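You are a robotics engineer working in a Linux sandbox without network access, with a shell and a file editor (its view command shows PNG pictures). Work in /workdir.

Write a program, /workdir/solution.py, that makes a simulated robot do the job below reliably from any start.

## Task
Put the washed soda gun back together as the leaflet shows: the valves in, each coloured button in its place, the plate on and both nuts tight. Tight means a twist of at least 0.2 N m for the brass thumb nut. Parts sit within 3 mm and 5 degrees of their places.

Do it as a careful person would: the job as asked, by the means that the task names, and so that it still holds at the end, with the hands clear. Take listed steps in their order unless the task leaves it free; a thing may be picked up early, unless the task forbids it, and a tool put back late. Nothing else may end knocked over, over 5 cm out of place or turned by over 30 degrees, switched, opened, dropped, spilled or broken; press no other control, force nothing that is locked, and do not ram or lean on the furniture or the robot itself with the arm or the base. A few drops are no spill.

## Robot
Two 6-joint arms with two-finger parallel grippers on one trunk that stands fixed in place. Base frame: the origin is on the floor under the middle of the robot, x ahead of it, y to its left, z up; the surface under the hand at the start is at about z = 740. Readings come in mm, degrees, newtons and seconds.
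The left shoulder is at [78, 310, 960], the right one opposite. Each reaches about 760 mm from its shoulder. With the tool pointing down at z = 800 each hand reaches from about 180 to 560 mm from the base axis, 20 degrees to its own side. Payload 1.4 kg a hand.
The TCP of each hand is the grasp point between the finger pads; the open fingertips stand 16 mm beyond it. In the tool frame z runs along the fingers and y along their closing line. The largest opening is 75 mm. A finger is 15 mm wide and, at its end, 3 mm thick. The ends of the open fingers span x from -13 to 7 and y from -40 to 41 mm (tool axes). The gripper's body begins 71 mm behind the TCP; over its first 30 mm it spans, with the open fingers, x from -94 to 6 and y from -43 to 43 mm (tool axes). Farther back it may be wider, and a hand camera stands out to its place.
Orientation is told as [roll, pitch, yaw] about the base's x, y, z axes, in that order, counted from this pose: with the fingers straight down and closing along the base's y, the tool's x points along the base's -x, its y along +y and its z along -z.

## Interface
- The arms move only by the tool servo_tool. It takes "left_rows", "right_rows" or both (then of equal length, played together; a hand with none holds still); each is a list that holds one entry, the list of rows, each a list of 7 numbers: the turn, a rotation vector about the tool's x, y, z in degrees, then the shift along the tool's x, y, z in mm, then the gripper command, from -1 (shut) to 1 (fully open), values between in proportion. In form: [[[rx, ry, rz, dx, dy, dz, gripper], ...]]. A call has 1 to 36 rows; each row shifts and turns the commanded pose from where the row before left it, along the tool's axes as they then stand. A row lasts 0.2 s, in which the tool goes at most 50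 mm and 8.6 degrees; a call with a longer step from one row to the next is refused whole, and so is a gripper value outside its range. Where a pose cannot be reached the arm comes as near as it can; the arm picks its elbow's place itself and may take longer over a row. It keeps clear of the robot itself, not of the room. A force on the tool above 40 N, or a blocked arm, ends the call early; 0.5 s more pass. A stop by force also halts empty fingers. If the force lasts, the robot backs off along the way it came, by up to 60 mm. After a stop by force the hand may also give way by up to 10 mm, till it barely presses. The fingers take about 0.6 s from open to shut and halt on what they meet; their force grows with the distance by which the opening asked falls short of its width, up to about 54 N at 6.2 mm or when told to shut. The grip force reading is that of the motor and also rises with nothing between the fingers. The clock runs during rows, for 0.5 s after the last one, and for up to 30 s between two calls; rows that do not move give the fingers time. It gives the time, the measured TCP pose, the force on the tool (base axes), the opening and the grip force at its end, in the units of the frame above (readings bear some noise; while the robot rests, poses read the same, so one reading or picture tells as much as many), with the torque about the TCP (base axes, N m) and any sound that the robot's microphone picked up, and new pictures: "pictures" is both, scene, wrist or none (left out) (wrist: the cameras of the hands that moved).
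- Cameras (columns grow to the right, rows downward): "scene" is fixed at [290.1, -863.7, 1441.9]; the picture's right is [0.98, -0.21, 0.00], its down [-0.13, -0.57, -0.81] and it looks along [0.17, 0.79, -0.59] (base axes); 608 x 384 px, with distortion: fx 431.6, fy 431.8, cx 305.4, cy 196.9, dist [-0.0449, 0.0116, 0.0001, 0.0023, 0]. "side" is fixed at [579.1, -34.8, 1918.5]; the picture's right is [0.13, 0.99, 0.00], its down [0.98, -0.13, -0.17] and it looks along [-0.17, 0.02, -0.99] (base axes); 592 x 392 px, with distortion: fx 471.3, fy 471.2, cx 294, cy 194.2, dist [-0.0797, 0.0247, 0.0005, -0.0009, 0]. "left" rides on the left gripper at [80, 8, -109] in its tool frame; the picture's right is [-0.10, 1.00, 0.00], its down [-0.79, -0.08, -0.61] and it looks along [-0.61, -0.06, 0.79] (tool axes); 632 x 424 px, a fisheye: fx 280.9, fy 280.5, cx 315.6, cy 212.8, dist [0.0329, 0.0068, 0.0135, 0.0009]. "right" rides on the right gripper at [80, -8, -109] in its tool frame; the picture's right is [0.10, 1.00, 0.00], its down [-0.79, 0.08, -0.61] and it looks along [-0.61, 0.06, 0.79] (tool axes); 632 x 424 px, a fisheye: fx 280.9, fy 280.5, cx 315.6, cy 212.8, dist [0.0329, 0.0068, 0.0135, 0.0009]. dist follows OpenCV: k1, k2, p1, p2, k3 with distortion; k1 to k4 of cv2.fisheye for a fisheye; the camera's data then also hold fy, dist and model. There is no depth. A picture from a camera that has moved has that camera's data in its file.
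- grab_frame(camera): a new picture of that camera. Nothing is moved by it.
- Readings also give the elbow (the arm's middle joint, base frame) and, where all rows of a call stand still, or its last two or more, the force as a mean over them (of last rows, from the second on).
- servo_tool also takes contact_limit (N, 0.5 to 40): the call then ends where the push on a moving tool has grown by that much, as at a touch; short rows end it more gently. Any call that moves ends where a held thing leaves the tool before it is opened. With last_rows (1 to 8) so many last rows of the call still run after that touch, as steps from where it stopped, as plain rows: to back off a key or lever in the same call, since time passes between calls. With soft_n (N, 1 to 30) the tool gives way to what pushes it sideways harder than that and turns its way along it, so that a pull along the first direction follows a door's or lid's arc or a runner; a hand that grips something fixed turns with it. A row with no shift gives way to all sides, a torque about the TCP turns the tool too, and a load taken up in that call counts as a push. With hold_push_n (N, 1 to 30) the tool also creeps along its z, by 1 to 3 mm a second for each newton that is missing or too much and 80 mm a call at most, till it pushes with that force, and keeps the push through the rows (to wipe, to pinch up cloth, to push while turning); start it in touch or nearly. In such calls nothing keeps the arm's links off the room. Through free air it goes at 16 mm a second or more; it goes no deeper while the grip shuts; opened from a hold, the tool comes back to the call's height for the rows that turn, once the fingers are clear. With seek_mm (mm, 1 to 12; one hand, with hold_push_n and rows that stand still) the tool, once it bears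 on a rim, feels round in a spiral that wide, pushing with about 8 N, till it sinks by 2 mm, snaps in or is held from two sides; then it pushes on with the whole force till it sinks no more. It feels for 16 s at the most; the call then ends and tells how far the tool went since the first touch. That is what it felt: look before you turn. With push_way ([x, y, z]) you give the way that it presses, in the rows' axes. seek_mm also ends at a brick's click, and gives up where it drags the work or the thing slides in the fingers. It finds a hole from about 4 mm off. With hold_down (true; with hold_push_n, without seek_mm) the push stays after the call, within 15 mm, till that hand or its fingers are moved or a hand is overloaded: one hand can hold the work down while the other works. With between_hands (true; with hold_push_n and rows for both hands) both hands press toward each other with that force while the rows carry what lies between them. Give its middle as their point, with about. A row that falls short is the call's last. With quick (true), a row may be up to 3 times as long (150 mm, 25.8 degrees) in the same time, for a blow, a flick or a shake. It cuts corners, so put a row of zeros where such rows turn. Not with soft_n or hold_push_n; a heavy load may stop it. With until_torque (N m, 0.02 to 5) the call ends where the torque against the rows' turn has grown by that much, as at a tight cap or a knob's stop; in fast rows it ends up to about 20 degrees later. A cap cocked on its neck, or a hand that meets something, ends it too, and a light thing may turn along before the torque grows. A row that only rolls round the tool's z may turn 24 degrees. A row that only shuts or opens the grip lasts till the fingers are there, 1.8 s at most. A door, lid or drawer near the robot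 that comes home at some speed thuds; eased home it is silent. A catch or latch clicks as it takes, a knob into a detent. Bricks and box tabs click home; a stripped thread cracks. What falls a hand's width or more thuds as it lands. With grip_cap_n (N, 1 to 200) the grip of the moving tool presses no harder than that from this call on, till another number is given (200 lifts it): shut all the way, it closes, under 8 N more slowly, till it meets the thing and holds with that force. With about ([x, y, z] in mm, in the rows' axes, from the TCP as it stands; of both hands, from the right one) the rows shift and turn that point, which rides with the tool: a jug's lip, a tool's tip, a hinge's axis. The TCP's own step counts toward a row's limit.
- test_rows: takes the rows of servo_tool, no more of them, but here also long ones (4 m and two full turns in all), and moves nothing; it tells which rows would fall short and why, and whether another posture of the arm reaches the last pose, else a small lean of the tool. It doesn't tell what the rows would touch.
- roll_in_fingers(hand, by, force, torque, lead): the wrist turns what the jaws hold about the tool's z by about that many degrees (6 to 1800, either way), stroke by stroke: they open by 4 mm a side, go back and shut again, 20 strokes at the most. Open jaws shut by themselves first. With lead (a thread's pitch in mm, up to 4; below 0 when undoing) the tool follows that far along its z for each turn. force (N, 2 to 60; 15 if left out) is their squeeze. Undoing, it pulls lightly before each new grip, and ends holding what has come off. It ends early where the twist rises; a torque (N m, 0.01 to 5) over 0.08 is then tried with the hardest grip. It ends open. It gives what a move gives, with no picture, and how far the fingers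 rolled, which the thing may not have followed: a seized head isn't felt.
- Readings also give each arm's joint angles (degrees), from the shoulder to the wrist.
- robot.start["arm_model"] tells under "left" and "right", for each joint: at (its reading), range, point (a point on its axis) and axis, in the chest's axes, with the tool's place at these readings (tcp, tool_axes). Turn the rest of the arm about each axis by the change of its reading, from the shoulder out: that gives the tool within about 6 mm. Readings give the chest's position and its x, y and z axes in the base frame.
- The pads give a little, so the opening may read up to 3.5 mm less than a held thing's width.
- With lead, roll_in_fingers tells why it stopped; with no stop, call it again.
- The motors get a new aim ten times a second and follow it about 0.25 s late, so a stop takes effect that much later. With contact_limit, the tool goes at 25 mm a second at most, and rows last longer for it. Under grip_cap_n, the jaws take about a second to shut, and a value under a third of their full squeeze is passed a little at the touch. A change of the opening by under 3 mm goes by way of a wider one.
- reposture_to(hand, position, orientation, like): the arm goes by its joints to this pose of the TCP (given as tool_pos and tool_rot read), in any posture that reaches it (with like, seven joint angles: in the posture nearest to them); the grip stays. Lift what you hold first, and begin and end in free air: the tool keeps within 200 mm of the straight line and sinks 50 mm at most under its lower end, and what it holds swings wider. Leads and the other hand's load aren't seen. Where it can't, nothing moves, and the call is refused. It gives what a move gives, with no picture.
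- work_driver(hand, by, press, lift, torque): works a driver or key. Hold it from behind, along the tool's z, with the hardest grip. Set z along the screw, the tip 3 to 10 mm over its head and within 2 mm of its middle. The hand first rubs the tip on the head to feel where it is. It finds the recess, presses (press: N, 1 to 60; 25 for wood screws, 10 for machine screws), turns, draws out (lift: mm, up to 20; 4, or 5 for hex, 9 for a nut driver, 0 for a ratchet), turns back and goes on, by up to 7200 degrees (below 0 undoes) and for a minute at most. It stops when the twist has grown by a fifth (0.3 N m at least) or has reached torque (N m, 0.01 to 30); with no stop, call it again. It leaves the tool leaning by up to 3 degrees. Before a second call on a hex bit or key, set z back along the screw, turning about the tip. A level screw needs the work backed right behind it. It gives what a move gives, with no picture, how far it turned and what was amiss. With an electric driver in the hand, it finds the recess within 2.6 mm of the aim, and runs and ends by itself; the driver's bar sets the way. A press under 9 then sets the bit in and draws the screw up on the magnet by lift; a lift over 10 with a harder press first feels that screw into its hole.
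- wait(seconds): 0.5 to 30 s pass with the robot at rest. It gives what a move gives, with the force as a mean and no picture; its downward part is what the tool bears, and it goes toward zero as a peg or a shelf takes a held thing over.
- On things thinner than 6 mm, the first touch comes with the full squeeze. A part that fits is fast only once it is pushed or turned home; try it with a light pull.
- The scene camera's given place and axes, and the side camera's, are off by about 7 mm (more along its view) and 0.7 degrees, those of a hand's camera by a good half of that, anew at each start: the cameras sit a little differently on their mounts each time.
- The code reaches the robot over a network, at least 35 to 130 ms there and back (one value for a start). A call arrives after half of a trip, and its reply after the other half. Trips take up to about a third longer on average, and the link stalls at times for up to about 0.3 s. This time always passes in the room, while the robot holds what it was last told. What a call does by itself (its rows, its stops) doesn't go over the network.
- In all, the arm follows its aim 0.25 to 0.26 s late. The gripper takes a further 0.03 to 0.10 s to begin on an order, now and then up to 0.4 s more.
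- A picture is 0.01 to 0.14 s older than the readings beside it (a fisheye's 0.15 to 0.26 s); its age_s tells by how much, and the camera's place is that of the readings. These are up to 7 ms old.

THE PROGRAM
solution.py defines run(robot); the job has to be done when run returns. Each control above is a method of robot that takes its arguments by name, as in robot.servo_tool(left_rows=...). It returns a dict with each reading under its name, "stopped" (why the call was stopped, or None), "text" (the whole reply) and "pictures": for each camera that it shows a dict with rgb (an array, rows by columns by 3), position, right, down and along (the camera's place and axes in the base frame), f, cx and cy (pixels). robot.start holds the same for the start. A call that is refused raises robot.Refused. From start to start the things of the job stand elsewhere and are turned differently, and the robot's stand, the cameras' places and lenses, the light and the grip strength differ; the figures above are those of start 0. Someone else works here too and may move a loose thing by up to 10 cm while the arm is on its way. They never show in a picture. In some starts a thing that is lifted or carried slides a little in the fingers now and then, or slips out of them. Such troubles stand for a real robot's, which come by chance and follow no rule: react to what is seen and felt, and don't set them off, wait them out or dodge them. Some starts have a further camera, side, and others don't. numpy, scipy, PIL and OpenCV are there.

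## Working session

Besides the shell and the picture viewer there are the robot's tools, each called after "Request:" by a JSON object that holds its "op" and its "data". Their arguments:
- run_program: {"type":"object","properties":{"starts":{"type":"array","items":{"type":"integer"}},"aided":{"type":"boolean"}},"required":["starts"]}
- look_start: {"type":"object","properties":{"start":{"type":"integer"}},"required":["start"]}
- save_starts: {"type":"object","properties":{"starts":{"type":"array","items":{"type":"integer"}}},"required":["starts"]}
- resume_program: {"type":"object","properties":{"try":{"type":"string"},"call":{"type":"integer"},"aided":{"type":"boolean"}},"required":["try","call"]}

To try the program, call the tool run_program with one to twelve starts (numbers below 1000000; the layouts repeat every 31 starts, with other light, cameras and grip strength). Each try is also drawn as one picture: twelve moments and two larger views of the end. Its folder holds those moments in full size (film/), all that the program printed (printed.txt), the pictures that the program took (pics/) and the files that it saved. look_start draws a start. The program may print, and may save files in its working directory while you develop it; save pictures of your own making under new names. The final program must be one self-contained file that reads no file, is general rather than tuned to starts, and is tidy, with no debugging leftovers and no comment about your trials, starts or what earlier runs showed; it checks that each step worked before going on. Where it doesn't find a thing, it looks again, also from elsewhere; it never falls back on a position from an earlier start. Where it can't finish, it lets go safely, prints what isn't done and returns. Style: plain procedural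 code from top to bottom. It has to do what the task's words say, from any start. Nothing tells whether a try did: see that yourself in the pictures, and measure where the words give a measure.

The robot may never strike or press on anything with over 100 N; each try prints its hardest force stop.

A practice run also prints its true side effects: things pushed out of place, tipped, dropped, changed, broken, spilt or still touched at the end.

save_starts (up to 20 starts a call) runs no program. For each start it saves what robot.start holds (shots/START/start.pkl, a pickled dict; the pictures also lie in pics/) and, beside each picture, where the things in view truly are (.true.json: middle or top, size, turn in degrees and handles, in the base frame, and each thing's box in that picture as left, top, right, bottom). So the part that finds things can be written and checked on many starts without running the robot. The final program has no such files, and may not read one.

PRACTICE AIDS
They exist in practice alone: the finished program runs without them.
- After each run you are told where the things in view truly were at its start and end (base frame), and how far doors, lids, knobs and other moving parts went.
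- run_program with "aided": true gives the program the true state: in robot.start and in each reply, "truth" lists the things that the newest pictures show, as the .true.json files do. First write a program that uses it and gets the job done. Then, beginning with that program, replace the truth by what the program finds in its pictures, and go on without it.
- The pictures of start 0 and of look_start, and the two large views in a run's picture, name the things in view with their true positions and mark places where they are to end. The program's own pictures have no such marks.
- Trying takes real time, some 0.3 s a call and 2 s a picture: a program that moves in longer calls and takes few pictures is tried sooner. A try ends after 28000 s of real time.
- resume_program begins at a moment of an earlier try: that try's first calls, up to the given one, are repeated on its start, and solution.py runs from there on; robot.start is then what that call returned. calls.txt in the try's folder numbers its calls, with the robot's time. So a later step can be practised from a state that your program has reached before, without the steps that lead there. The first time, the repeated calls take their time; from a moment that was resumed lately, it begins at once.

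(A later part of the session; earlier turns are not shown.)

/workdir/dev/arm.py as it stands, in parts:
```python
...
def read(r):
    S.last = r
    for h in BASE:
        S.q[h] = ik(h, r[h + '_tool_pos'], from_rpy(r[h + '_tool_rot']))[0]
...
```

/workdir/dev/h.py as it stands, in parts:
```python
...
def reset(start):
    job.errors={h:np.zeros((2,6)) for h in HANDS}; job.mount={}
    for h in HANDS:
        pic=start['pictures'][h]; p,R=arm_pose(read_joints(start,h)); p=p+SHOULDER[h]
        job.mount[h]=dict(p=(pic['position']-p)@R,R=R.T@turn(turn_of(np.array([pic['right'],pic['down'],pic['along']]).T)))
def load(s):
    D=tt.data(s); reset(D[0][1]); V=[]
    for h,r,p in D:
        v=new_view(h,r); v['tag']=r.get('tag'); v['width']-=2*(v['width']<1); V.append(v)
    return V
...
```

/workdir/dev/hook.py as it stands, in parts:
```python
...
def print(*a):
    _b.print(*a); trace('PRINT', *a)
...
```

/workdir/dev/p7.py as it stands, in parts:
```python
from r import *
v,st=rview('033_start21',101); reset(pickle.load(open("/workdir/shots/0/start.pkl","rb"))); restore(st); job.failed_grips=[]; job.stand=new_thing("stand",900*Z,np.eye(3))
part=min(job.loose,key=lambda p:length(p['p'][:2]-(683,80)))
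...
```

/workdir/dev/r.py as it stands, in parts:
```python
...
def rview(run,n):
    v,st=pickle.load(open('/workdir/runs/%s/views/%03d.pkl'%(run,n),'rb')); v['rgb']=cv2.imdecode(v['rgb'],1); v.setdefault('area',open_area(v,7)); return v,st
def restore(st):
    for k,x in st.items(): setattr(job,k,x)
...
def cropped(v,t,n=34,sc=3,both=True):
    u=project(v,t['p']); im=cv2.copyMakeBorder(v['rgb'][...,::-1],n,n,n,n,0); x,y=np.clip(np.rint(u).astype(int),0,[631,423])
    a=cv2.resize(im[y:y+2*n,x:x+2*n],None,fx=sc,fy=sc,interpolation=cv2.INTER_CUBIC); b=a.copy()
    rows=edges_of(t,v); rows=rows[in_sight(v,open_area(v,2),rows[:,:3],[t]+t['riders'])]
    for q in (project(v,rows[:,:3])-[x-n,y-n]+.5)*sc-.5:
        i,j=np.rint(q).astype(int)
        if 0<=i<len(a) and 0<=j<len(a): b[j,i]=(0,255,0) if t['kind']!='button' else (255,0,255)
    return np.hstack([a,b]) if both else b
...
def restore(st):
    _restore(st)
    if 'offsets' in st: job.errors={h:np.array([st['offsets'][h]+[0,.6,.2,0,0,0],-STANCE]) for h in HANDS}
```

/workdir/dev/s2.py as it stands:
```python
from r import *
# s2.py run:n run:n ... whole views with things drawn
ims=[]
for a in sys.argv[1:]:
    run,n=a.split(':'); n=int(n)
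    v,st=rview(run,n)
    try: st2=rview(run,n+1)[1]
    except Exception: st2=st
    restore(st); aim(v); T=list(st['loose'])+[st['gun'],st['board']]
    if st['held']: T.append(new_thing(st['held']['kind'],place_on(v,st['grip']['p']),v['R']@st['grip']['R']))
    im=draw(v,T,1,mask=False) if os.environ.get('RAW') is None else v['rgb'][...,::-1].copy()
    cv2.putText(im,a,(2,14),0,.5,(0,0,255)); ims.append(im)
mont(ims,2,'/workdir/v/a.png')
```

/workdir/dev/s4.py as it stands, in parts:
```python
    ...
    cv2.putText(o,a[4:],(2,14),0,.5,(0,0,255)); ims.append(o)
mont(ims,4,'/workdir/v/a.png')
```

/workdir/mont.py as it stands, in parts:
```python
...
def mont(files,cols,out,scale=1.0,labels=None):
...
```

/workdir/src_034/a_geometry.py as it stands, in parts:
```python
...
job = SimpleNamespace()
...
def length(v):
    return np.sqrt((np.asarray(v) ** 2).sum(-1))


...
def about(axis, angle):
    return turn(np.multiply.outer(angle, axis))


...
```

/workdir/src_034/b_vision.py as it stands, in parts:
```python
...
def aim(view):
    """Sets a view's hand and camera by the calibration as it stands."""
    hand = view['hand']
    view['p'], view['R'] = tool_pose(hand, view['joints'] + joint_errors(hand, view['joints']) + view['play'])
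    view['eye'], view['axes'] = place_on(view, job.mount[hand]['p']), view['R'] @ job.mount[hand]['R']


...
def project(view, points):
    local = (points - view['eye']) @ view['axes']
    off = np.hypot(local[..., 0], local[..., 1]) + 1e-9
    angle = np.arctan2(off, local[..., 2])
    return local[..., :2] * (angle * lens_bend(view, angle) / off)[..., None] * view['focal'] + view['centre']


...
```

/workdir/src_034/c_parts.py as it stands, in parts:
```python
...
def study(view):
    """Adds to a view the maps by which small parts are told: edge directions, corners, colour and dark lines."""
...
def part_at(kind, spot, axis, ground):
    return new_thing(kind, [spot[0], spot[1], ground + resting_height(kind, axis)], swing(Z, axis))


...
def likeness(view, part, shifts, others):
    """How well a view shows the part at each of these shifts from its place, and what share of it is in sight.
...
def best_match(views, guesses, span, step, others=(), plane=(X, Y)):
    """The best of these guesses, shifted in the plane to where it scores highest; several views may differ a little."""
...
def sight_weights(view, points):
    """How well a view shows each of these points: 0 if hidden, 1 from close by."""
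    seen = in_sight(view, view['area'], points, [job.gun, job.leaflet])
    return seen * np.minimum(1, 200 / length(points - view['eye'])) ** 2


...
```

```bash
cd /workdir; grep -h 'out of reach, appr' runs/034_start23/log.txt | head -1 | cut -c200-700; grep -H 'arm was blocked' runs/0{29,30,31,32,33,34}_*/log.txt | grep -v PRINT | cut -c1-170; python - <<'E'
import glob,re,numpy as np
o=[]
for f in glob.glob('/workdir/runs/03[0-4]_*/log.txt'):
    L=open(f).read().split('\n')
    for a,b in zip(L,L[1:]):
        if ' pull ' in b and 'off [' in a:
            v=np.array(re.search(r'off \[([^\]]*)\]',a).group(1).split(),float); o.append((np.linalg.norm(v),*v,int(b.split()[2])))
o=np.array(o); print(len(o)); print(np.percentile(o[:,0],[5,25,50,75,90,95,99,100]).round(1)); print(o[np.argsort(-o[:,0])[:15]].round(0))
E
```

```text
s the arm can', "row 2 (row 2: the arm would meet the robot's body; short by 12.0 mm and 1.0 degrees)")
runs/029_start10/log.txt:230/44   . 80 l 37 [537.5  98.6 946.4] off [ 484.6 -203.5 -762.9] F [-5.7, 2.6, -10.1] Mz 0.06 w 5.4 stopped in row 16 (left hand): the arm was b
runs/029_start11/log.txt:143/33   . 45 r 36 [ 628.6 -115.8  894.5] off [ 568.8  185.  -814.5] F [-6.2, -8.7, -10.4] Mz 0.05 w 5.1 stopped in row 13 (right hand): the arm 
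runs/029_start12/log.txt:202/44   . 71 r 38 [ 566.  -131.1  927.8] off [ 511.1  169.3 -781.2] F [-5.8, -0.4, -12.8] Mz 0.09 w 5.5 stopped in row 16 (right hand): the arm 
runs/029_start12/log.txt:329/60   . 118 r 38 [ 575.5 -212.1  904.5] off [ 520.5   88.3 -804.5] F [-2.5, 1.0, -12.0] Mz 0.08 w 4.7 stopped in row 15 (right hand): the arm 
runs/029_start12/log.txt:476/137   . 150 r 37 [ 586.7 -276.9  889.6] off [ 531.8   23.5 -819.5] F [-9.4, 0.0, -14.9] Mz 0.08 w 5.5 stopped in row 14 (right hand): the arm
runs/029_start16/log.txt:138/32   . 36 l 38 [545.6  90.1 948.3] off [ 491.2 -207.9 -760.4] F [0.3, 2.4, -14.4] Mz -0.04 w 5.4 stopped in row 17 (left hand): the arm was b
runs/029_start16/log.txt:211/43   . 64 l 38 [558.5  98.9 914.5] off [ 504.  -199.2 -794.2] F [-11.6, 2.3, -12.8] Mz -0.1 w 5.0 stopped in row 15 (left hand): the arm was 
runs/029_start19/log.txt:385/80   . 121 r 36 [ 589.6 -139.   884.8] off [ 542.1  161.3 -823.5] F [-10.3, -4.8, -9.9] Mz 0.06 w 4.9 stopped in row 14 (right hand): the arm
runs/029_start23/log.txt:304/178   . 73 l 36 [634.4 119.  904.5] off [ 591.5 -182.7 -805.6] F [1.7, -0.4, -6.6] Mz 0.05 w 5.3 stopped in row 12 (left hand): the arm was b
runs/029_start23/log.txt:622/296   . 141 l 38 [556.  219.7 883.3] off [ 513.1  -82.  -826.9] F [-9.3, 4.5, -12.8] Mz 0.13 w 5.3 stopped in row 14 (left hand): the arm was
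runs/029_start24/log.txt:280/79   . 89 l 36 [539.8  19.9 890.9] off [ 479.1 -278.9 -816.4] F [-13.3, 3.8, -11.8] Mz -0.1 w 5.3 stopped in row 14 (left hand): the arm was 
runs/029_start24/log.txt:317/84   . 101 l 36 [552.3  24.3 898. ] off [ 491.6 -274.6 -809.4] F [-3.3, 2.0, -12.5] Mz -0.01 w 5.0 stopped in row 14 (left hand): the arm was
runs/029_start29/log.txt:205/60   . 66 r 37 [ 628.2 -132.7  922.5] off [ 576.8  168.  -786.2] F [2.1, 1.3, -8.1] Mz 0.11 w 5.2 stopped in row 13 (right hand): the arm was
runs/029_start29/log.txt:362/153   . 100 r 36 [ 610.  -253.2  870.6] off [ 558.6   47.4 -838.2] F [-7.5, -4.2, -12.2] Mz -0.06 w 5.4 stopped in row 13 (right hand): the a
runs/029_start30/log.txt:384/76   . 130 r 36 [557.3 -42.9 867.8] off [ 508.2  257.8 -841.5] F [-10.1, -6.6, -8.1] Mz 0.0 w 5.5 stopped in row 12 (right hand): the arm was
runs/029_start30/log.txt:420/81   . 142 r 36 [553.3 -44.9 864.8] off [ 504.2  255.8 -844.5] F [-5.9, -0.6, -4.2] Mz -0.06 w 5.3 stopped in row 12 (right hand): the arm wa
runs/029_start6/log.txt:142/31   . 46 r 37 [540.4 -41.3 869.6] off [ 500.   258.8 -839.6] F [-10.5, -3.9, -3.7] Mz -0.1 w 5.5 stopped in row 13 (right hand): the arm was 
runs/029_start6/log.txt:205/41   . 64 r 36 [539.9 -58.7 879.7] off [ 499.5  241.4 -829.5] F [-13.8, -7.9, -10.4] Mz -0.08 w 5.3 stopped in row 13 (right hand): the arm wa
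runs/029_start6/log.txt:282/52   . 93 r 36 [529.4 -75.  874.7] off [ 489.   225.1 -834.5] F [-6.9, -3.9, -11.2] Mz 0.03 w 5.4 stopped in row 13 (right hand): the arm was 
runs/029_start7/log.txt:152/34   . 49 l 36 [554.9  59.6 898.6] off [ 499.6 -243.7 -810.3] F [-10.0, 4.3, -15.1] Mz 0.07 w 4.9 stopped in row 14 (left hand): the arm was b
runs/029_start7/log.txt:267/53   . 88 l 36 [541.1  58.7 877.8] off [ 485.8 -244.6 -831.1] F [-2.7, -2.9, -9.8] Mz 0.03 w 4.9 stopped in row 13 (left hand): the arm was bl
runs/029_start9/log.txt:281/70   . 97 l 39 [ 500.8  274.9 1255.1] off [ 450.   -26.5 -454.2] F [-15.6, 1.3, -27.9] Mz -0.08 w 5.4 stopped in row 31 (left hand): the arm w
runs/030_start19/log.txt:215/48   . 74 l 5 [583.8  51.9 864.1] off [-46.5 -26.7 -67.1] F [0.4, -2.6, -4.3] Mz 0.09 w 5.4 stopped in row 5 (left hand): the arm was blocked
runs/031_start18/log.txt:599/95   . 261 r 16 [ 273.9 -225.8  826.5] off [10.6  9.5 19.6] F [0.0, -0.3, -1.5] Mz -0.04 w 34.5 stopped in row 16 (right hand): the arm was b
runs/031_start18/log.txt:660/109   . 275 r 21 [ 276.7 -224.9  830. ] off [13.9  9.4 22.9] F [-0.3, 1.3, -0.2] Mz 0.04 w 39.0 stopped in row 20 (right hand): the arm was b
runs/031_start18/log.txt:719/122   . 289 r 21 [ 275.8 -221.9  830.7] off [13.4 11.5 23.5] F [-0.3, 0.1, -0.2] Mz 0.0 w 39.0 stopped in row 20 (right hand): the arm was bl
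runs/032_start19/log.txt:413/69   . 151 l 5 [584.2  42.5 862.5] off [ -7.   53.9 -61.8] F [3.0, 0.4, -4.2] Mz -0.13 w 5.2 stopped in row 5 (left hand): the arm was blocke
runs/032_start19/log.txt:450/76   . 163 l 5 [581.6  44.4 862.9] off [ -8.7  56.1 -62.3] F [3.1, 1.2, -2.8] Mz -0.06 w 5.5 stopped in row 5 (left hand): the arm was blocke
runs/032_start19/log.txt:486/81   . 175 l 5 [581.4  44.4 862.7] off [ -9.   56.  -62.6] F [2.9, 1.1, -3.2] Mz -0.08 w 5.8 stopped in row 5 (left hand): the arm was blocke
runs/034_start19/log.txt:348/64   . 126 l 6 [435.4 -48.7 863.3] off [-10.5  50.1 -60.8] F [0.7, -1.6, -2.1] Mz 0.01 w 4.8 stopped in row 6 (left hand): the arm was blocke
767
[ 32.6  44.8  56.1  66.6  71.   72.9  88.9 107.7]
[[108. -61.  27. -84.   1.]
 [ 91. -44. -54. -59.   0.]
 [ 91. -43. -54. -59.   0.]
 [ 91. -43. -54. -59.   0.]
 [ 91. -43. -54. -59.   0.]
 [ 91. -43. -54. -59.   0.]
 [ 90. -44. -53. -59.   0.]
 [ 90. -43. -53. -58.   0.]
 [ 88. -42. -52. -58.   0.]
 [ 83. -44.  35. -61.   1.]
 [ 82. -39.  35. -62.   1.]
 [ 79. -51.   9. -60.   0.]
 [ 78. -40.  27. -61.   1.]
 [ 77.   1.  60. -49.   1.]
 [ 77.  11.  49. -58.   0.]]
```

```bash
cd /workdir; grep -E 'RAKE|rake|RELAY|PRINT|STEP valve|drag|set down|FOUND.*tilt [1-9][0-9]|REPLAN|FIT valve' runs/034_start52/log.txt | cut -c1-170
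```

```text
173/104 drag 18.57 1 [-121.24  -70.      0.  ] to [ 500.32 -122.35  838.  ] -126.83 blockers 4
173/105 RELAY valve [500.41 -37.6  763.44] 0.0 right 380.56 25.0 0 0.08
205/105 PRINT looking the table over: a valve is not where it was
269/136 FOUND valve [415.93  84.35 763.52] tilt 35.38 -154.16 0.52 [-0.05 -0.05 -0.58]
269/138 drag 16.34 1 [-220.    0.    0.] to [421.79 -79.14 838.  ] -158.58 blockers 4
269/139 RELAY nut [ 483.82 -230.79  760.87] 0.01 right 8.8 20.0 0 0.06
301/140 set down 1.27 [ 480.   -360.    761.11] 1.48
314/142 RELAY button [ 394.42 -184.87  758.5 ] 0.0 left -53.74 35.0 0 0.07
334/143 set down 2.03 [400.   220.   758.55] 0.9
350/145 RELAY button [503.25 -94.53 758.48] 0.01 right 18.47 30.0 0 0.07
366/146 set down 2.15 [ 420.   -360.    758.47] 0.25
378/148 RELAY valve [501.2  -38.69 763.55] 0.0 left 321.13 30.0 0 0.06
393/149 set down 2.33 [480.   340.   753.51] 0.12
444/150 dragged [-221.21    5.52    0.  ] of [-220.    0.    0.]
466/154 RAKE nut [733.29 -39.56 750.93] 0.0 right 60 3.49 (array([ 22.64,  89.97,  34.56,  -3.36,   7.55, -93.94]), np.float64(8.468907149815834))
481/155 before rake ('brass ', [724.0, -44.0, 751.0], 'tilt', 0, 'yaw', 127.0)
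486/155 after rake ('brass ', [693.0, -61.0, 751.0], 'tilt', 0, 'yaw', 126.0)
517/159 RAKE nut [701.35 -56.32 750.87] 0.01 right 55 0.59 (array([ 24.89,  79.63,  51.97,  -5.58,  -3.1 , -87.31]), np.float64(28.41224973384965))
536/159 before rake ('brass ', [693.0, -61.0, 751.0], 'tilt', 0, 'yaw', 126.0)
541/159 after rake ('brass ', [670.0, -73.0, 751.0], 'tilt', 0, 'yaw', 123.0)
573/165 STEP valve 1
573/165 FIT valve_1 [453.09 191.68 763.46] left -12.75 20.0 0.05
604/167 STEP valve 2
604/168 FIT valve_2 [481.68 340.9  753.44] left 6.17 20.0 0.05
658/170 STEP valve 3
658/171 FIT valve_3 [528.14 236.39 763.49] left -7.41 20.0 0.07
689/173 STEP valve 4
689/173 FIT valve_4 [521.18 147.24 763.57] left -23.34 15.0 0.11
720/175 STEP valve 5
720/175 FIT valve_5 [415.93  84.35 763.52] right 25.84 45.0 0.08
730/176 PRINT valve 5: a valve is not where it was
1056/349 STEP valve 5
1056/349 PRINT valve 5: a valve is out of reach
1252/433 FOUND valve [684.75  77.08 745.74] tilt 82.96 6.06 0.44 [-0.06 -0.06  0.28]
1252/434 drag 13.62 0 [ 120.   -207.85    0.  ] to [ 531.53 -213.37  838.  ] 155.58 blockers 3
1252/435 RELAY button [ 608.16 -242.34  758.5 ] 0.0 right 5.82 30.0 0 0.07
1286/436 set down 2.39 [ 460.   -460.    748.76] 1.41
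1300/436 RELAY button [ 662.3  -217.92  758.45] 0.01 right 5.21 45.0 0 0.06
1311/437 set down 2.9 [480.   200.   758.49] 0.32
1324/438 RELAY button [ 526.82 -291.46  758.5 ] 0.0 right 359.02 20.0 0 0.07
1337/438 set down 2.91 [ 440.   -320.    758.59] 0.87
1389/439 dragged [ 108.39 -214.07    0.  ] of [ 120.   -207.85    0.  ]
1409/443 STEP valve 5
1409/444 RELAY valve [640.87 144.61 763.41] 0.0 left -10.52 35.0 0 0.12
1428/444 set down 7.85 [480.     0.   763.49] 0.64
1440/445 FIT valve_5 [481.2    2.34 763.37] right 388.79 20.0 0.12
1472/447 STEP valve 6
1472/447 RELAY valve [684.75  77.08 745.74] 82.96 left 16.06 40.0 -20 7.09
1490/448 set down 77.67 [480.     0.   755.72] 86.47
1505/448 PRINT valve 6: a valve has not stayed as it was set down
1559/462 FOUND valve [477.41   4.27 755.4 ] tilt 84.2 -15.82 0.54 [-0.02 -0.06  0.16]
1559/463 STEP valve 6
1559/463 RELAY valve [477.41   4.27 755.4 ] 84.2 right 114.18 45.0 0 18.94
1578/464 set down 5.59 [ 400.   -500.    753.64] 2.18
1595/464 FIT valve_6 [ 395.96 -491.45  753.49] right -33.4 15.0 0.06
1609/465 PRINT valve 6: the fingers did not shut on the thing as they should
1642/471 FOUND valve [ 399.75 -495.81  745.41] tilt 83.7 134.1 0.61 [-0.1  -0.09  0.23]
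1642/472 STEP valve 6
1642/473 RELAY valve [ 399.75 -495.81  745.41] 83.7 right 314.1 45.0 0 2.1
1654/473 set down 4.66 [ 400.   -500.    753.55] 0.7
1668/474 FIT valve_6 [ 400.93 -499.58  753.46] right 25.21 15.0 0.58
1776/482 RELAY button [480.75 202.92 758.43] 0.01 left -17.25 20.0 0 0.05
1791/483 set down 3.07 [400.  -20.  758.6] 1.09
1862/489 RELAY button [399.18 221.45 758.24] 0.0 right 420.4 40.0 0 0.2
1885/490 set down 1.88 [ 420.   -320.    758.57] 0.81
2291/499 RELAY nut [678.21 -68.6  750.87] 0.01 right 15.83 45.0 0 1.69
2307/500 set down 0.81 [ 420.   -360.    760.98] 0.59
2619/506 PRINT done
```

```bash
cd /workdir; L=runs/034_start52/log.txt; grep -E 'FOUND' $L | head -24 | cut -c1-130; n=$(grep -n 'PRINT looking' $L | head -1 | cut -d: -f1); sed -n "$((n-12)),$((n))p" $L | cut -c1-220; for k in 'has not stayed' 'did not shut'; do echo; n=$(grep -n "$k" $L | head -1 | cut -d: -f1); sed -n "$((n-16)),$((n))p" $L | cut -c1-220; done
```

```text
93/25 FOUND button [ 608.16 -242.34  758.5 ] tilt 0.0 -34.18 0.8 [-0.5  -0.53 -0.26]
93/25 FOUND button [ 662.3  -217.92  758.45] tilt 0.01 -154.79 0.78 [-0.77  0.53 -0.61]
93/25 FOUND valve [641.07 144.56 763.52] tilt 0.01 -102.61 0.76 [-0.08 -0.04 -0.63]
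93/25 FOUND button [ 526.82 -291.46  758.5 ] tilt 0.0 169.02 0.74 [ 0.96  0.01 -0.48]
93/25 FOUND valve [500.41 -37.6  763.44] tilt 0.0 170.56 0.66 [-0.04 -0.02 -0.53]
93/25 FOUND valve [453.09 191.68 763.46] tilt 0.0 -42.75 0.66 [ 0.02  0.07 -0.3 ]
93/25 FOUND valve [521.18 147.24 763.57] tilt 0.0 -63.34 0.66 [ 0.    0.05 -0.31]
93/25 FOUND nut [ 483.82 -230.79  760.87] tilt 0.01 -31.2 0.63 [ 0.15  0.92 -0.18]
93/25 FOUND button [ 402.94 -305.45  758.58] tilt 0.01 123.75 0.61 [ 0.13  0.99 -0.17]
93/25 FOUND button [ 394.42 -184.87  758.5 ] tilt 0.0 -83.74 0.58 [ 0.63  0.6  -0.09]
93/25 FOUND button [502.89 -93.89 758.5 ] tilt 0.0 -81.49 0.54 [ 0.3   0.1  -0.68]
93/39 FOUND nut [733.29 -39.56 750.93] tilt 0.0 -45.69 0.48 [ 0.26  1.01 -0.36]
93/39 FOUND valve [528.14 236.39 763.49] tilt 0.0 -87.41 0.47 [-0.02  0.01 -0.38]
249/114 FOUND button [503.25 -94.53 758.48] tilt 0.01 -71.53 0.75 [ 0.49  0.34 -0.42]
249/114 FOUND valve [501.2  -38.69 763.55] tilt 0.0 41.13 0.68 [-0.03 -0.02 -0.17]
269/136 FOUND valve [415.93  84.35 763.52] tilt 35.38 -154.16 0.52 [-0.05 -0.05 -0.58]
517/157 FOUND nut [701.35 -56.32 750.87] tilt 0.01 47.15 0.65 [ 0.25  1.03 -0.32]
573/163 FOUND nut [678.21 -68.6  750.87] tilt 0.01 -54.17 0.63 [ 0.19  0.85 -0.3 ]
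1056/345 FOUND valve [632.07 155.4  763.48] tilt 0.0 42.67 0.29 [-0.14 -0.12 -0.61]
1232/422 FOUND valve [640.87 144.61 763.41] tilt 0.0 -110.52 0.65 [-0.08 -0.05 -0.59]
1252/433 FOUND valve [684.75  77.08 745.74] tilt 82.96 6.06 0.44 [-0.06 -0.06  0.28]
1559/462 FOUND valve [477.41   4.27 755.4 ] tilt 84.2 -15.82 0.54 [-0.02 -0.06  0.16]
1642/470 FOUND button [ 460.87 -459.24  748.47] tilt 0.01 140.59 0.7 [-0.49 -0.43 -0.2 ]
1642/471 FOUND valve [ 399.75 -495.81  745.41] tilt 83.7 134.1 0.61 [-0.1  -0.09  0.23]
173/96 spot True [563. -48. 849.] 3 valve [571. -51. 769.] 120 -0.13
173/97 spot True [ 583. -108.  849.] 3 valve [579. -97. 853.] 0 0.16
173/98 spot True [577. -99. 849.] 3 valve [579. -97. 853.] 0 0.16
173/99 spot True [594.  42. 849.] 3 valve [591.  29. 760.] 62 0.1
173/99 spot True [ 575. -168.  849.] 3 valve [ 577. -167.  844.] 84 0.08
173/102 spot True [558.  36. 849.] 3 valve [559.  47. 770.] 0 0.14
173/104 gun cost 84.58 barred 2 options 163
173/104 drag 18.57 1 [-121.24  -70.      0.  ] to [ 500.32 -122.35  838.  ] -126.83 blockers 4
173/105 RELAY valve [500.41 -37.6  763.44] 0.0 right 380.56 25.0 0 0.08
205/105   . 42 r 8 [493.4 -39.5 828.9] off [-3.9 -0.7  1.7] F [-2.1, -1.1, -0.1] Mz 0.03 w 24.5 
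205/105   view 32
205/105 sight valve [509.06 -31.42 763.43] moved [ 8.66  6.19 -0.01] tilt 0.0 0.22 reverse 0.61 ('gun va', [492.0, -41.0, 763.0], 'tilt', 0, 'yaw', 126.0)
205/105 PRINT looking the table over: a valve is not where it was

1490/448   . 457 l 6 [686.7  81.1 795.6] off [ -4.2   1.7 -15.6] F [-0.2, -0.1, -1.5] Mz 0.01 w 10.3 
1490/448   view 243
1490/448 held scores 0.23 0.35 1.84 20.0
1490/448 held [10.81  0.17 10.7 ] axis [-0.8   0.    0.59] moved [-2.5   0.17 -1.28] 0 at [686.85  75.89 781.3 ] ('gun va', [676.0, 68.0, 779.0], 'tilt', 93, 'yaw', 147.0)
1490/448 set down 77.67 [480.     0.   755.72] 86.47
1494/448   . 458 l 14 [481.2   1.4 817.3] off [0.2 2.4 1.5] F [-3.0, 1.9, 1.4] Mz -0.03 w 10.3 
1494/448   view 244
1497/448   . 459 l 9 [480.8  -0.7 776.3] off [2.9 0.  6.4] F [0.4, 0.0, 0.8] Mz -0.05 w 10.3 
1497/448 lower miss [ 0.17 -0.31  2.52] had [ 1.42  0.34 -2.05]
1499/448   . 460 l 9 [481.   -0.4 777.4] off [3.1 0.4 6.5] F [0.6, 0.6, 1.3] Mz 0.0 w 10.3 
1499/448 lower miss [-0.01 -0.61  1.5 ] had [ 1.48  0.24 -1.16]
1502/448   . 461 l 12 [480.6   0.1 772.2] off [ 8.8 -6.7 17.7] F [-2.3, 1.4, 5.5] Mz -0.03 w 10.2 
1503/448   . 462 l 2 [481.9   0.1 773.2] off [ 1.3 -0.   1.1] F [-0.8, 0.9, 0.4] Mz -0.04 w 26.0 
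1505/448   . 463 l 6 [482.9  -0.8 810. ] off [-2.7  1.7 -8.7] F [-0.7, -0.4, -1.4] Mz -0.02 w 26.0 
1505/448   view 245
1505/448 sight valve [476.72   2.92 755.36] moved [-2.87  1.78 -0.18] tilt 83.93 0.56 reverse 0.59 ('gun va', [468.0, 1.0, 756.0], 'tilt', 82, 'yaw', -76.0)
1505/448 PRINT valve 6: a valve has not stayed as it was set down

1595/464 sight valve [ 395.96 -491.45  753.49] moved [-5.14  5.82 -0.01] tilt 0.0 0.36 reverse 0.29 ('gun va', [391.0, -499.0, 746.0], 'tilt', 82, 'yaw', 45.0)
1595/464 FIT valve_6 [ 395.96 -491.45  753.49] right -33.4 15.0 0.06
1600/465   . 491 r 17 [ 394.2 -489.3  811.6] off [-0.6  1.4 -5.5] F [0.9, -0.9, -0.9] Mz -0.01 w 24.0 
1600/465   view 260
1600/465 sight valve [ 384.58 -485.89  753.46] moved [-11.38   5.56  -0.02] tilt 0.0 0.33 reverse 0.34 ('gun va', [391.0, -499.0, 746.0], 'tilt', 82, 'yaw', 45.0)
1602/465   . 492 r 9 [ 384.9 -483.6  774.9] off [5.  1.3 2.8] F [0.5, -0.1, 0.8] Mz -0.01 w 24.0 
1602/465 lower miss [-1.43 -1.54  2.22] had [0.72 0.43 0.34]
1605/465   . 493 r 9 [ 383.5 -483.3  774.8] off [4.1 2.1 1.9] F [-0.6, 0.7, 0.8] Mz 0.02 w 24.0 
1605/465 lower miss [-0.03 -1.82  2.28] had [ 0.22 -0.11  1.11]
1607/465   . 494 r 9 [ 383.8 -486.6  776.8] off [ 4.4 -0.6  3.1] F [0.1, -0.1, 0.8] Mz 0.04 w 24.0 
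1607/465 lower miss [-0.33  1.47  0.35] had [ 0.2  -0.75  1.91]
1608/465   . 495 r 2 [ 384.4 -485.9  776.9] off [0.6 0.7 0.1] F [-0.1, 0.0, 0.8] Mz 0.02 w 24.0 
1608/465   view 261
1608/465 sight valve [ 379.85 -484.47  753.47] moved [-4.73  1.42  0.01] tilt 0.0 0.25 reverse 0.23 ('gun va', [391.0, -499.0, 746.0], 'tilt', 82, 'yaw', 45.0)
1608/465 take miss [-0.94  0.74  0.21]
1609/465   . 496 r 2 [ 384.4 -486.   776.9] off [0.6 0.7 0.2] F [-0.6, 0.1, 0.0] Mz 0.0 w 0.0 
1609/465 PRINT valve 6: the fingers did not shut on the thing as they should
```

```bash
cd /workdir; L=runs/034_start52/log.txt; python - <<'E'
import re,numpy as np
for l in open('/workdir/runs/034_start52/log.txt'):
    m=re.search(r' spot (True|False) \[([^\]]*)\]',l)
    if m:
        p=np.array(m.group(2).split(),float)
        if np.hypot(p[0]-685,p[1]-77)<25 or (np.hypot(p[0]-416,p[1]-84)<20 and float(l.split()[-1])>.3): print(l.strip())
    m=re.search(r'look round \[([^\]]*)\]',l)
    if m:
        p=np.array(m.group(1).split(),float)
        if np.hypot(p[0]-685,p[1]-77)<70: print(l.strip()[:100])
E
grep -n -B3 -A3 'FIT valve_5 \[415' $L | cut -c1-200; grep -A8 'FIT valve_5 \[415' $L | grep -E 'view|sight'
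```

```text
93/26 spot True [671.  80. 750.] 3 valve [686.  81. 746.] 84 0.15
93/28 spot True [686.  81. 750.] 3 valve [686.  85. 746.] 84 0.19
130/44 spot True [671.  80. 750.] 3 valve [686.  81. 746.] 84 0.15
130/45 spot True [686.  81. 750.] 3 valve [686.  85. 746.] 84 0.19
152/61 spot True [671.  80. 750.] 3 valve [686.  81. 746.] 84 0.15
152/62 spot True [686.  81. 750.] 3 valve [686.  85. 746.] 84 0.19
173/78 spot True [671.  80. 750.] 3 valve [686.  81. 746.] 84 0.15
173/79 spot True [686.  81. 750.] 3 valve [686.  85. 746.] 84 0.19
269/133 spot True [414.  65. 760.] 1 valve [418.  57. 763.] 35 0.37
269/135 spot True [413.  77. 760.] 1 valve [416.  84. 764.] 35 0.52
517/157 spot False [686.  81. 750.] 3 valve [677.  75. 753.] 0 0.25
517/157 spot False [671.  80. 750.] 3 valve [677.  74. 754.] 0 0.24
517/157 spot False [662.  83. 760.] 3 valve [668.  78. 763.] 0 0.27
573/161 look round [677.18  86.49 750.  ] 0.1 ('left', np.float64(189.0340089087596))
573/162 spot False [686.  81. 750.] 3 valve [676.  75. 753.] 0 0.25
573/162 spot False [662.  83. 760.] 2 valve [668.  79. 763.] 0 0.24
998/286 spot True [689.  78. 750.] 3 valve [687.  74. 745.] 85 0.16
1018/302 spot True [689.  78. 750.] 3 valve [687.  74. 745.] 85 0.16
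1037/318 spot True [689.  75. 750.] 3 valve [687.  74. 745.] 85 0.15
1056/334 spot True [689.  75. 750.] 3 valve [687.  74. 745.] 85 0.15
1232/422 spot True [686.  78. 750.] 3 valve [685.  81. 746.] 84 0.17
1241/426 look round [686.4   77.72 750.  ] 0.02 ('left', np.float64(186.6736627745634))
1252/430 spot True [686.  81. 750.] 3 valve [693.  76. 746.] 84 0.35
1252/430 spot True [674.  80. 750.] 3 valve [685.  77. 746.] 83 0.44
842-720/175 gun [415.91 -61.62 835.57] moved [-0.08  0.07 -0.35] tilt 0.55 0.61
843-720/175 seated 0.41 ('gun va', [423.0, -39.0, 834.0], 'tilt', 1, 'yaw', 67.0) ('soda g', [385.0, -81.0, 804.0], 'tilt', 1, 'yaw', -147.0)
844-720/175 STEP valve 5
845:720/175 FIT valve_5 [415.93  84.35 763.52] right 25.84 45.0 0.08
846-725/176   . 246 l 17 [ 316.1  388.9 1021.7] off [ 4.  -0.2  0.2] F [1.2, 0.6, 0.8] Mz -0.01 w 22.6 
847-730/176   . 247 r 22 [403.1  78.4 826.6] off [-1.2 -0.3  2.5] F [-0.5, 0.0, 1.5] Mz 0.03 w 23.5 
848-730/176   view 123
730/176   view 123
730/176 sight valve [411.78  78.77 763.59] moved [-4.14 -5.58  0.07] tilt 34.66 0.18 reverse 0.08 ('gun va', [423.0, -39.0, 834.0], 'tilt', 1, 'yaw', 67.0)
735/176   view 124
```

```bash
cd /workdir/dev; cat > q7.py <<'E'
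from r import *
run='034_start52'
reset(pickle.load(open("/workdir/shots/0/start.pkl","rb"))); 
_,st=rview(run,32); restore(st)
part=part_at('valve',(684.75,77.08),about(Z,6)@about(Y,84)@Z,740)
ims=[]
for n in list(range(1,32))+list(range(124,175)):
    v,s2=rview(run,n)
    if n>100: restore(s2)
    aim(v); w=sight_weights(v,part['p']+np.array([4*Z,-3*Z])).mean()
    if w>.12:
        sv=study(v); b=best_match([sv],[part],4,1,[job.board,job.gun]); sc,seen=likeness(sv,part,np.zeros((1,3)),[job.board,job.gun])
        im=cropped(v,part,25,3,False); im=cv2.resize(cv2.copyMakeBorder(v['rgb'][...,::-1],25,25,25,25,0)[tuple(slice(int(k),int(k)+50) for k in project(v,part['p'])[::-1].round())],None,fx=4,fy=4,interpolation=cv2.INTER_CUBIC)
        cv2.putText(im,'%d w%.2f s%.2f d%d'%(n,w,b['score'],length(v['eye']-part['p'])),(2,12),0,.42,(0,0,255)); ims.append(im)
mont(ims,6,'/workdir/v/a.png')
E
rm -f ../v/a.png; python q7.py
```

```text
(no output)
```

View /workdir/v/a.png

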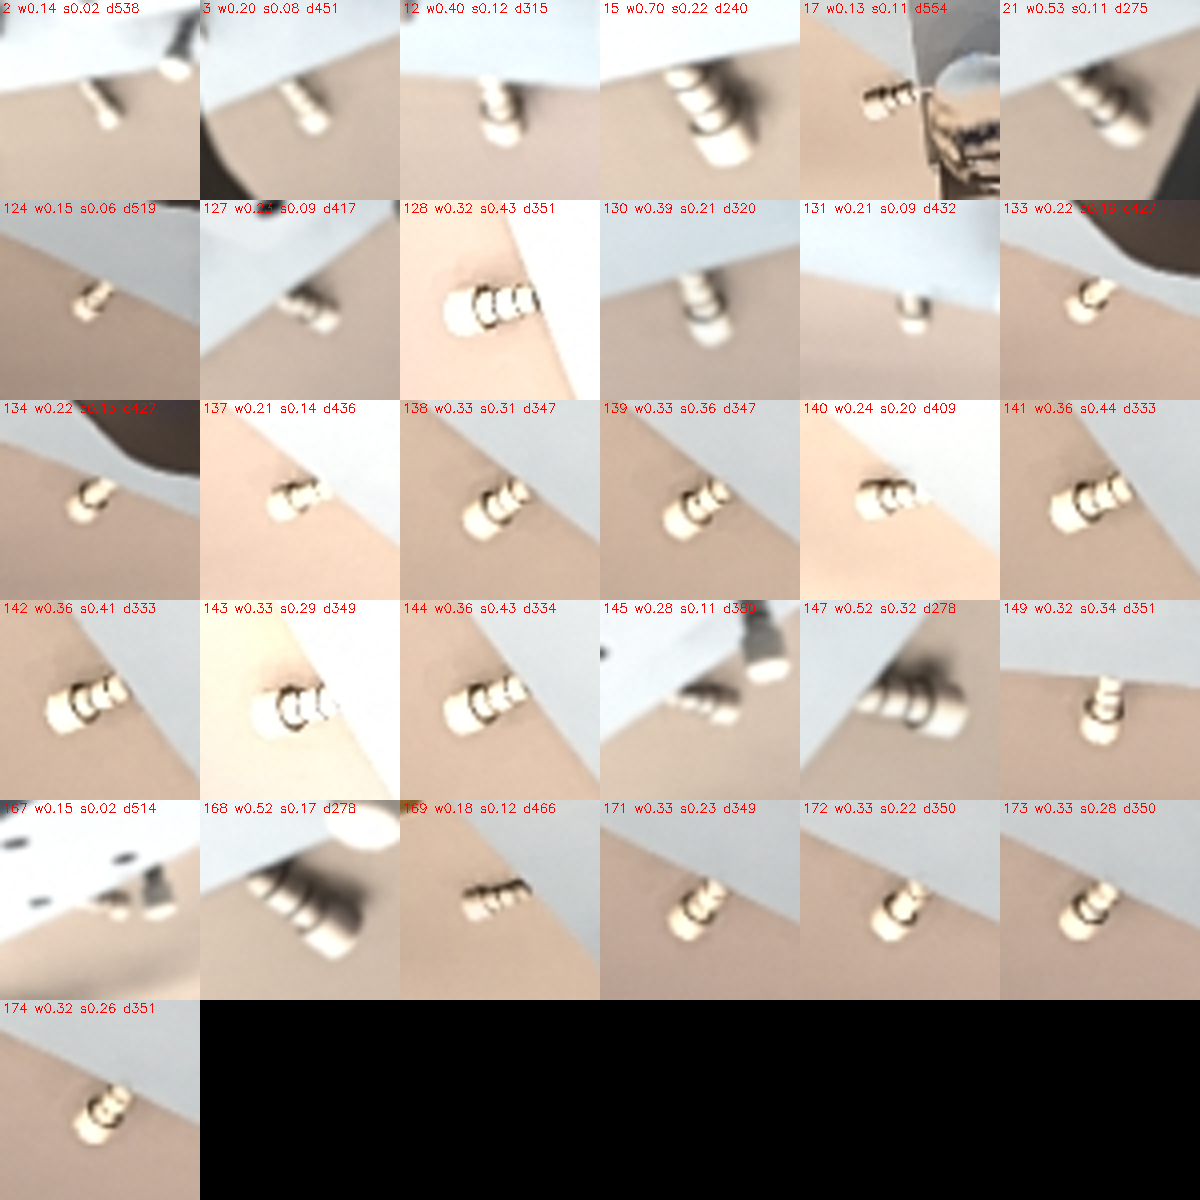

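```bash
cd /workdir; L=runs/034_start52/log.txt; grep -E '^(130|998)/' $L | grep 'spot True' | cut -d' ' -f1,4- | sed 's/  */ /g' | head -90 | paste - - | cut -c1-150; grep 'look round' $L | awk -F/ '$1>93 && $1<175 || $1>730 && $1<1060' | cut -c1-60 | paste - - 
```

```text
130/44 [671. 80. 750.] 3 valve [686. 81. 746.] 84 0.15	130/45 [659. 86. 760.] 3 valve [669. 86. 753.] 35 0.19
130/45 [686. 81. 750.] 3 valve [686. 85. 746.] 84 0.19	130/46 [536. 227. 760.] 1 valve [539. 225. 756.] 84 -0.04
130/46 [618. 64. 760.] 3 valve [614. 66. 762.] 120 0.13	130/47 [533. 203. 778.] 3 valve [545. 206. 781.] 0 0.21
130/48 [582. 51. 767.] 3 valve [582. 44. 763.] 35 0.1	130/49 [ 463. -225. 760.] 3 button [ 480. -228. 758.] 0 0.3
130/49 [ 537. -190. 760.] 3 valve [ 545. -187. 764.] 0 0.16	130/50 [534. 161. 778.] 3 valve [546. 162. 781.] 0 0.17
130/51 [535. 113. 778.] 3 valve [536. 115. 774.] 84 0.14	130/52 [ 630. -194. 760.] 3 valve [ 625. -185. 760.] 62 0.1
130/52 [601. 25. 767.] 1 valve [589. 35. 766.] 62 0.17	130/53 [583. 30. 767.] 2 valve [597. 30. 763.] 83 0.0
130/53 [634. 151. 760.] 1 valve [632. 146. 756.] 84 0.12	130/53 [614. 226. 760.] 3 valve [606. 225. 756.] 84 -0.03
130/53 [605. 229. 760.] 3 valve [606. 225. 756.] 84 -0.02	130/54 [540. 62. 760.] 3 valve [547. 54. 763.] 85 0.09
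130/55 [ 661. -124. 760.] 3 valve [ 660. -112. 756.] 84 0.16	130/56 [ 560. -159. 767.] 3 valve [ 564. -156. 770.] 35 -0.11
998/286 [689. 78. 750.] 3 valve [687. 74. 745.] 85 0.16	998/286 [ 707. -150. 750.] 3 valve [ 714. -157. 753.] 0 0.19
998/287 [482. -14. 764.] 3 valve [481. -14. 760.] 83 0.1	998/287 [488. -26. 764.] 1 valve [477. -39. 760.] 84 -0.08
998/287 [ 398. -286. 760.] 2 button [ 397. -302. 759.] 0 0.25	998/288 [410. 101. 773.] 1 valve [405. 87. 756.] 84 0.14
998/288 [470. -24. 764.] 2 valve [470. -28. 760.] 84 0.06	998/288 [450. 39. 774.] 1 valve [445. 34. 769.] 83 0.24
998/288 [631. 148. 760.] 1 valve [632. 155. 763.] 0 0.29	998/289 [524. -43. 760.] 3 valve [515. -36. 756.] 84 0.13
998/290 [534. 188. 778.] 3 valve [533. 179. 774.] 84 0.16	998/291 [471. 33. 760.] 3 valve [460. 43. 756.] 84 0.14
998/291 [672. -52. 750.] 1 valve [673. -52. 746.] 84 -0.11	998/291 [465. 159. 760.] 1 valve [457. 145. 756.] 84 0.17
998/291 [622. 142. 760.] 3 valve [620. 157. 756.] 84 0.02	998/292 [535. 149. 778.] 3 valve [546. 161. 781.] 0 0.14
998/292 [474. -78. 764.] 3 valve [478. -62. 763.] 0 0.07	998/294 [433. 8. 760.] 3 valve [445. 19. 762.] 120 0.15
998/295 [ 515. -278. 760.] 1 button [ 522. -290. 758.] 0 0.3	998/295 [ 331. -255. 750.] 2 valve [ 330. -264. 754.] 0 0.15
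125/39 look round [600.68  24.6  766.54] 0.26 ('right', np.f	128/39 look round [ 707.06 -152.85  750.  ] 0.16 ('right', n
130/40 look round [582.31  39.15 766.8 ] 0.12 ('right', np.f	130/40 look round [ 851.75 -179.31  750.  ] 0.22 None
148/57 look round [600.68  24.6  766.54] 0.26 ('right', np.f	150/57 look round [582.31  39.15 766.8 ] 0.12 ('right', np.f
150/57 look round [ 851.75 -179.31  750.  ] 0.2 None	152/57 look round [650.87 -64.2  760.04] 0.08 ('right', np.f
169/72 look round [600.68  24.6  766.54] 0.27 ('right', np.f	171/72 look round [582.31  39.15 766.8 ] 0.12 ('right', np.f
171/72 look round [ 851.75 -179.31  750.  ] 0.22 None	173/73 look round [650.87 -64.2  760.04] 0.08 ('right', np.f
764/184 look round [403.1   78.43 760.  ] 1.0 ('right', np.f	774/185 look round [498.71  22.1  759.95] 0.12 ('left', np.f
777/185 look round [375.07 169.11 759.88] 0.12 ('left', np.f	784/185 look round [409.47 -10.1  759.9 ] 0.12 ('right', np.
792/192 look round [481.59 -14.33 764.24] 0.5 ('right', np.f	794/192 look round [481.59 -14.33 764.24] 0.18 ('right', np.
796/192 look round [379.48 -10.83 759.89] 0.12 ('right', np.	804/193 look round [410.94 -70.08 763.03] 0.11 ('left', np.f
821/201 look round [449.63 -57.13 763.56] 0.8 ('right', np.f	824/202 look round [481.59 -14.33 764.24] 0.42 ('right', np.
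826/202 look round [481.59 -14.33 764.24] 0.16 ('right', np.	828/202 look round [449.63 -57.13 763.56] 0.07 ('right', np.
839/210 look round [481.59 -14.33 764.24] 0.5 ('right', np.f	840/210 look round [481.59 -14.33 764.24] 0.18 ('right', np.
842/210 look round [436.98 -30.43 763.63] 0.11 ('right', np.	844/211 look round [481.59 -14.33 764.24] 0.05 ('right', np.
868/227 look round [494.29 202.05 759.94] 0.02 ('left', np.f	876/227 look round [500.18 -37.88 764.26] 0.02 ('right', np.
884/227 look round [497.97  52.09 759.95] 0.02 ('left', np.f	886/228 look round [440.19 -39.35 763.6 ] 0.02 ('left', np.f
902/236 look round [487.89 -26.18 764.22] 0.37 ('right', np.	904/237 look round [481.59 -14.33 764.24] 0.15 ('right', np.
906/237 look round [487.89 -26.18 764.22] 0.06 ('right', np.	908/237 look round [481.59 -14.33 764.24] 0.02 ('right', np.
918/246 look round [487.89 -26.18 764.22] 0.37 ('right', np.	920/246 look round [481.59 -14.33 764.24] 0.15 ('right', np.
921/246 look round [487.89 -26.18 764.22] 0.06 ('right', np.	923/246 look round [481.59 -14.33 764.24] 0.02 ('right', np.
933/255 look round [487.89 -26.18 764.22] 0.37 ('right', np.	934/255 look round [481.59 -14.33 764.24] 0.15 ('right', np.
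936/256 look round [487.89 -26.18 764.22] 0.06 ('right', np.	938/256 look round [481.59 -14.33 764.24] 0.02 ('right', np.
963/278 look round [ 478.27 -368.52  759.96] 0.11 ('right', 	966/278 look round [ 658.96 -394.1   760.06] 0.07 ('right', 
969/278 look round [ 386.1  -280.75  759.9 ] 0.07 ('right', 	972/279 look round [ 539.73 -427.03  750.  ] 0.07 ('right', 
974/279 look round [ 564.57 -216.36  760.  ] 0.03 ('right', 	977/279 look round [ 775.24 -241.2   750.  ] 0.02 ('right', 
985/279 look round [372.12 289.08 750.  ] 0.02 ('left', np.f	988/280 look round [672.77 266.44 750.  ] 0.01 ('left', np.f
996/280 look round [ 773.77 -181.22  750.  ] 0.02 ('right', 	998/280 look round [ 629.7  -424.82  750.  ] 0.01 ('right', 
1017/295 look round [487.89 -26.18 764.22] 0.27 ('right', np	1017/295 look round [ 851.82 -182.31  750.  ] 0.22 None
1018/296 look round [481.59 -14.33 764.24] 0.11 ('right', np	1018/296 look round [ 851.82 -182.31  750.  ] 0.08 None
1036/311 look round [487.89 -26.18 764.22] 0.27 ('right', np	1036/311 look round [ 851.82 -182.31  750.  ] 0.22 None
1037/312 look round [481.59 -14.33 764.24] 0.11 ('right', np	1037/312 look round [ 851.82 -182.31  750.  ] 0.08 None
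1055/328 look round [487.89 -26.18 764.22] 0.27 ('right', np	1055/328 look round [ 851.82 -182.31  750.  ] 0.21 None
1056/328 look round [481.59 -14.33 764.24] 0.11 ('right', np	1056/328 look round [ 851.82 -182.31  750.  ] 0.08 None
```

```bash
cd /workdir/dev; rm -f ../v/a.png; python s2.py 034_start52:32 034_start52:245 034_start52:259 034_start52:260
```

```text
(no output)
```

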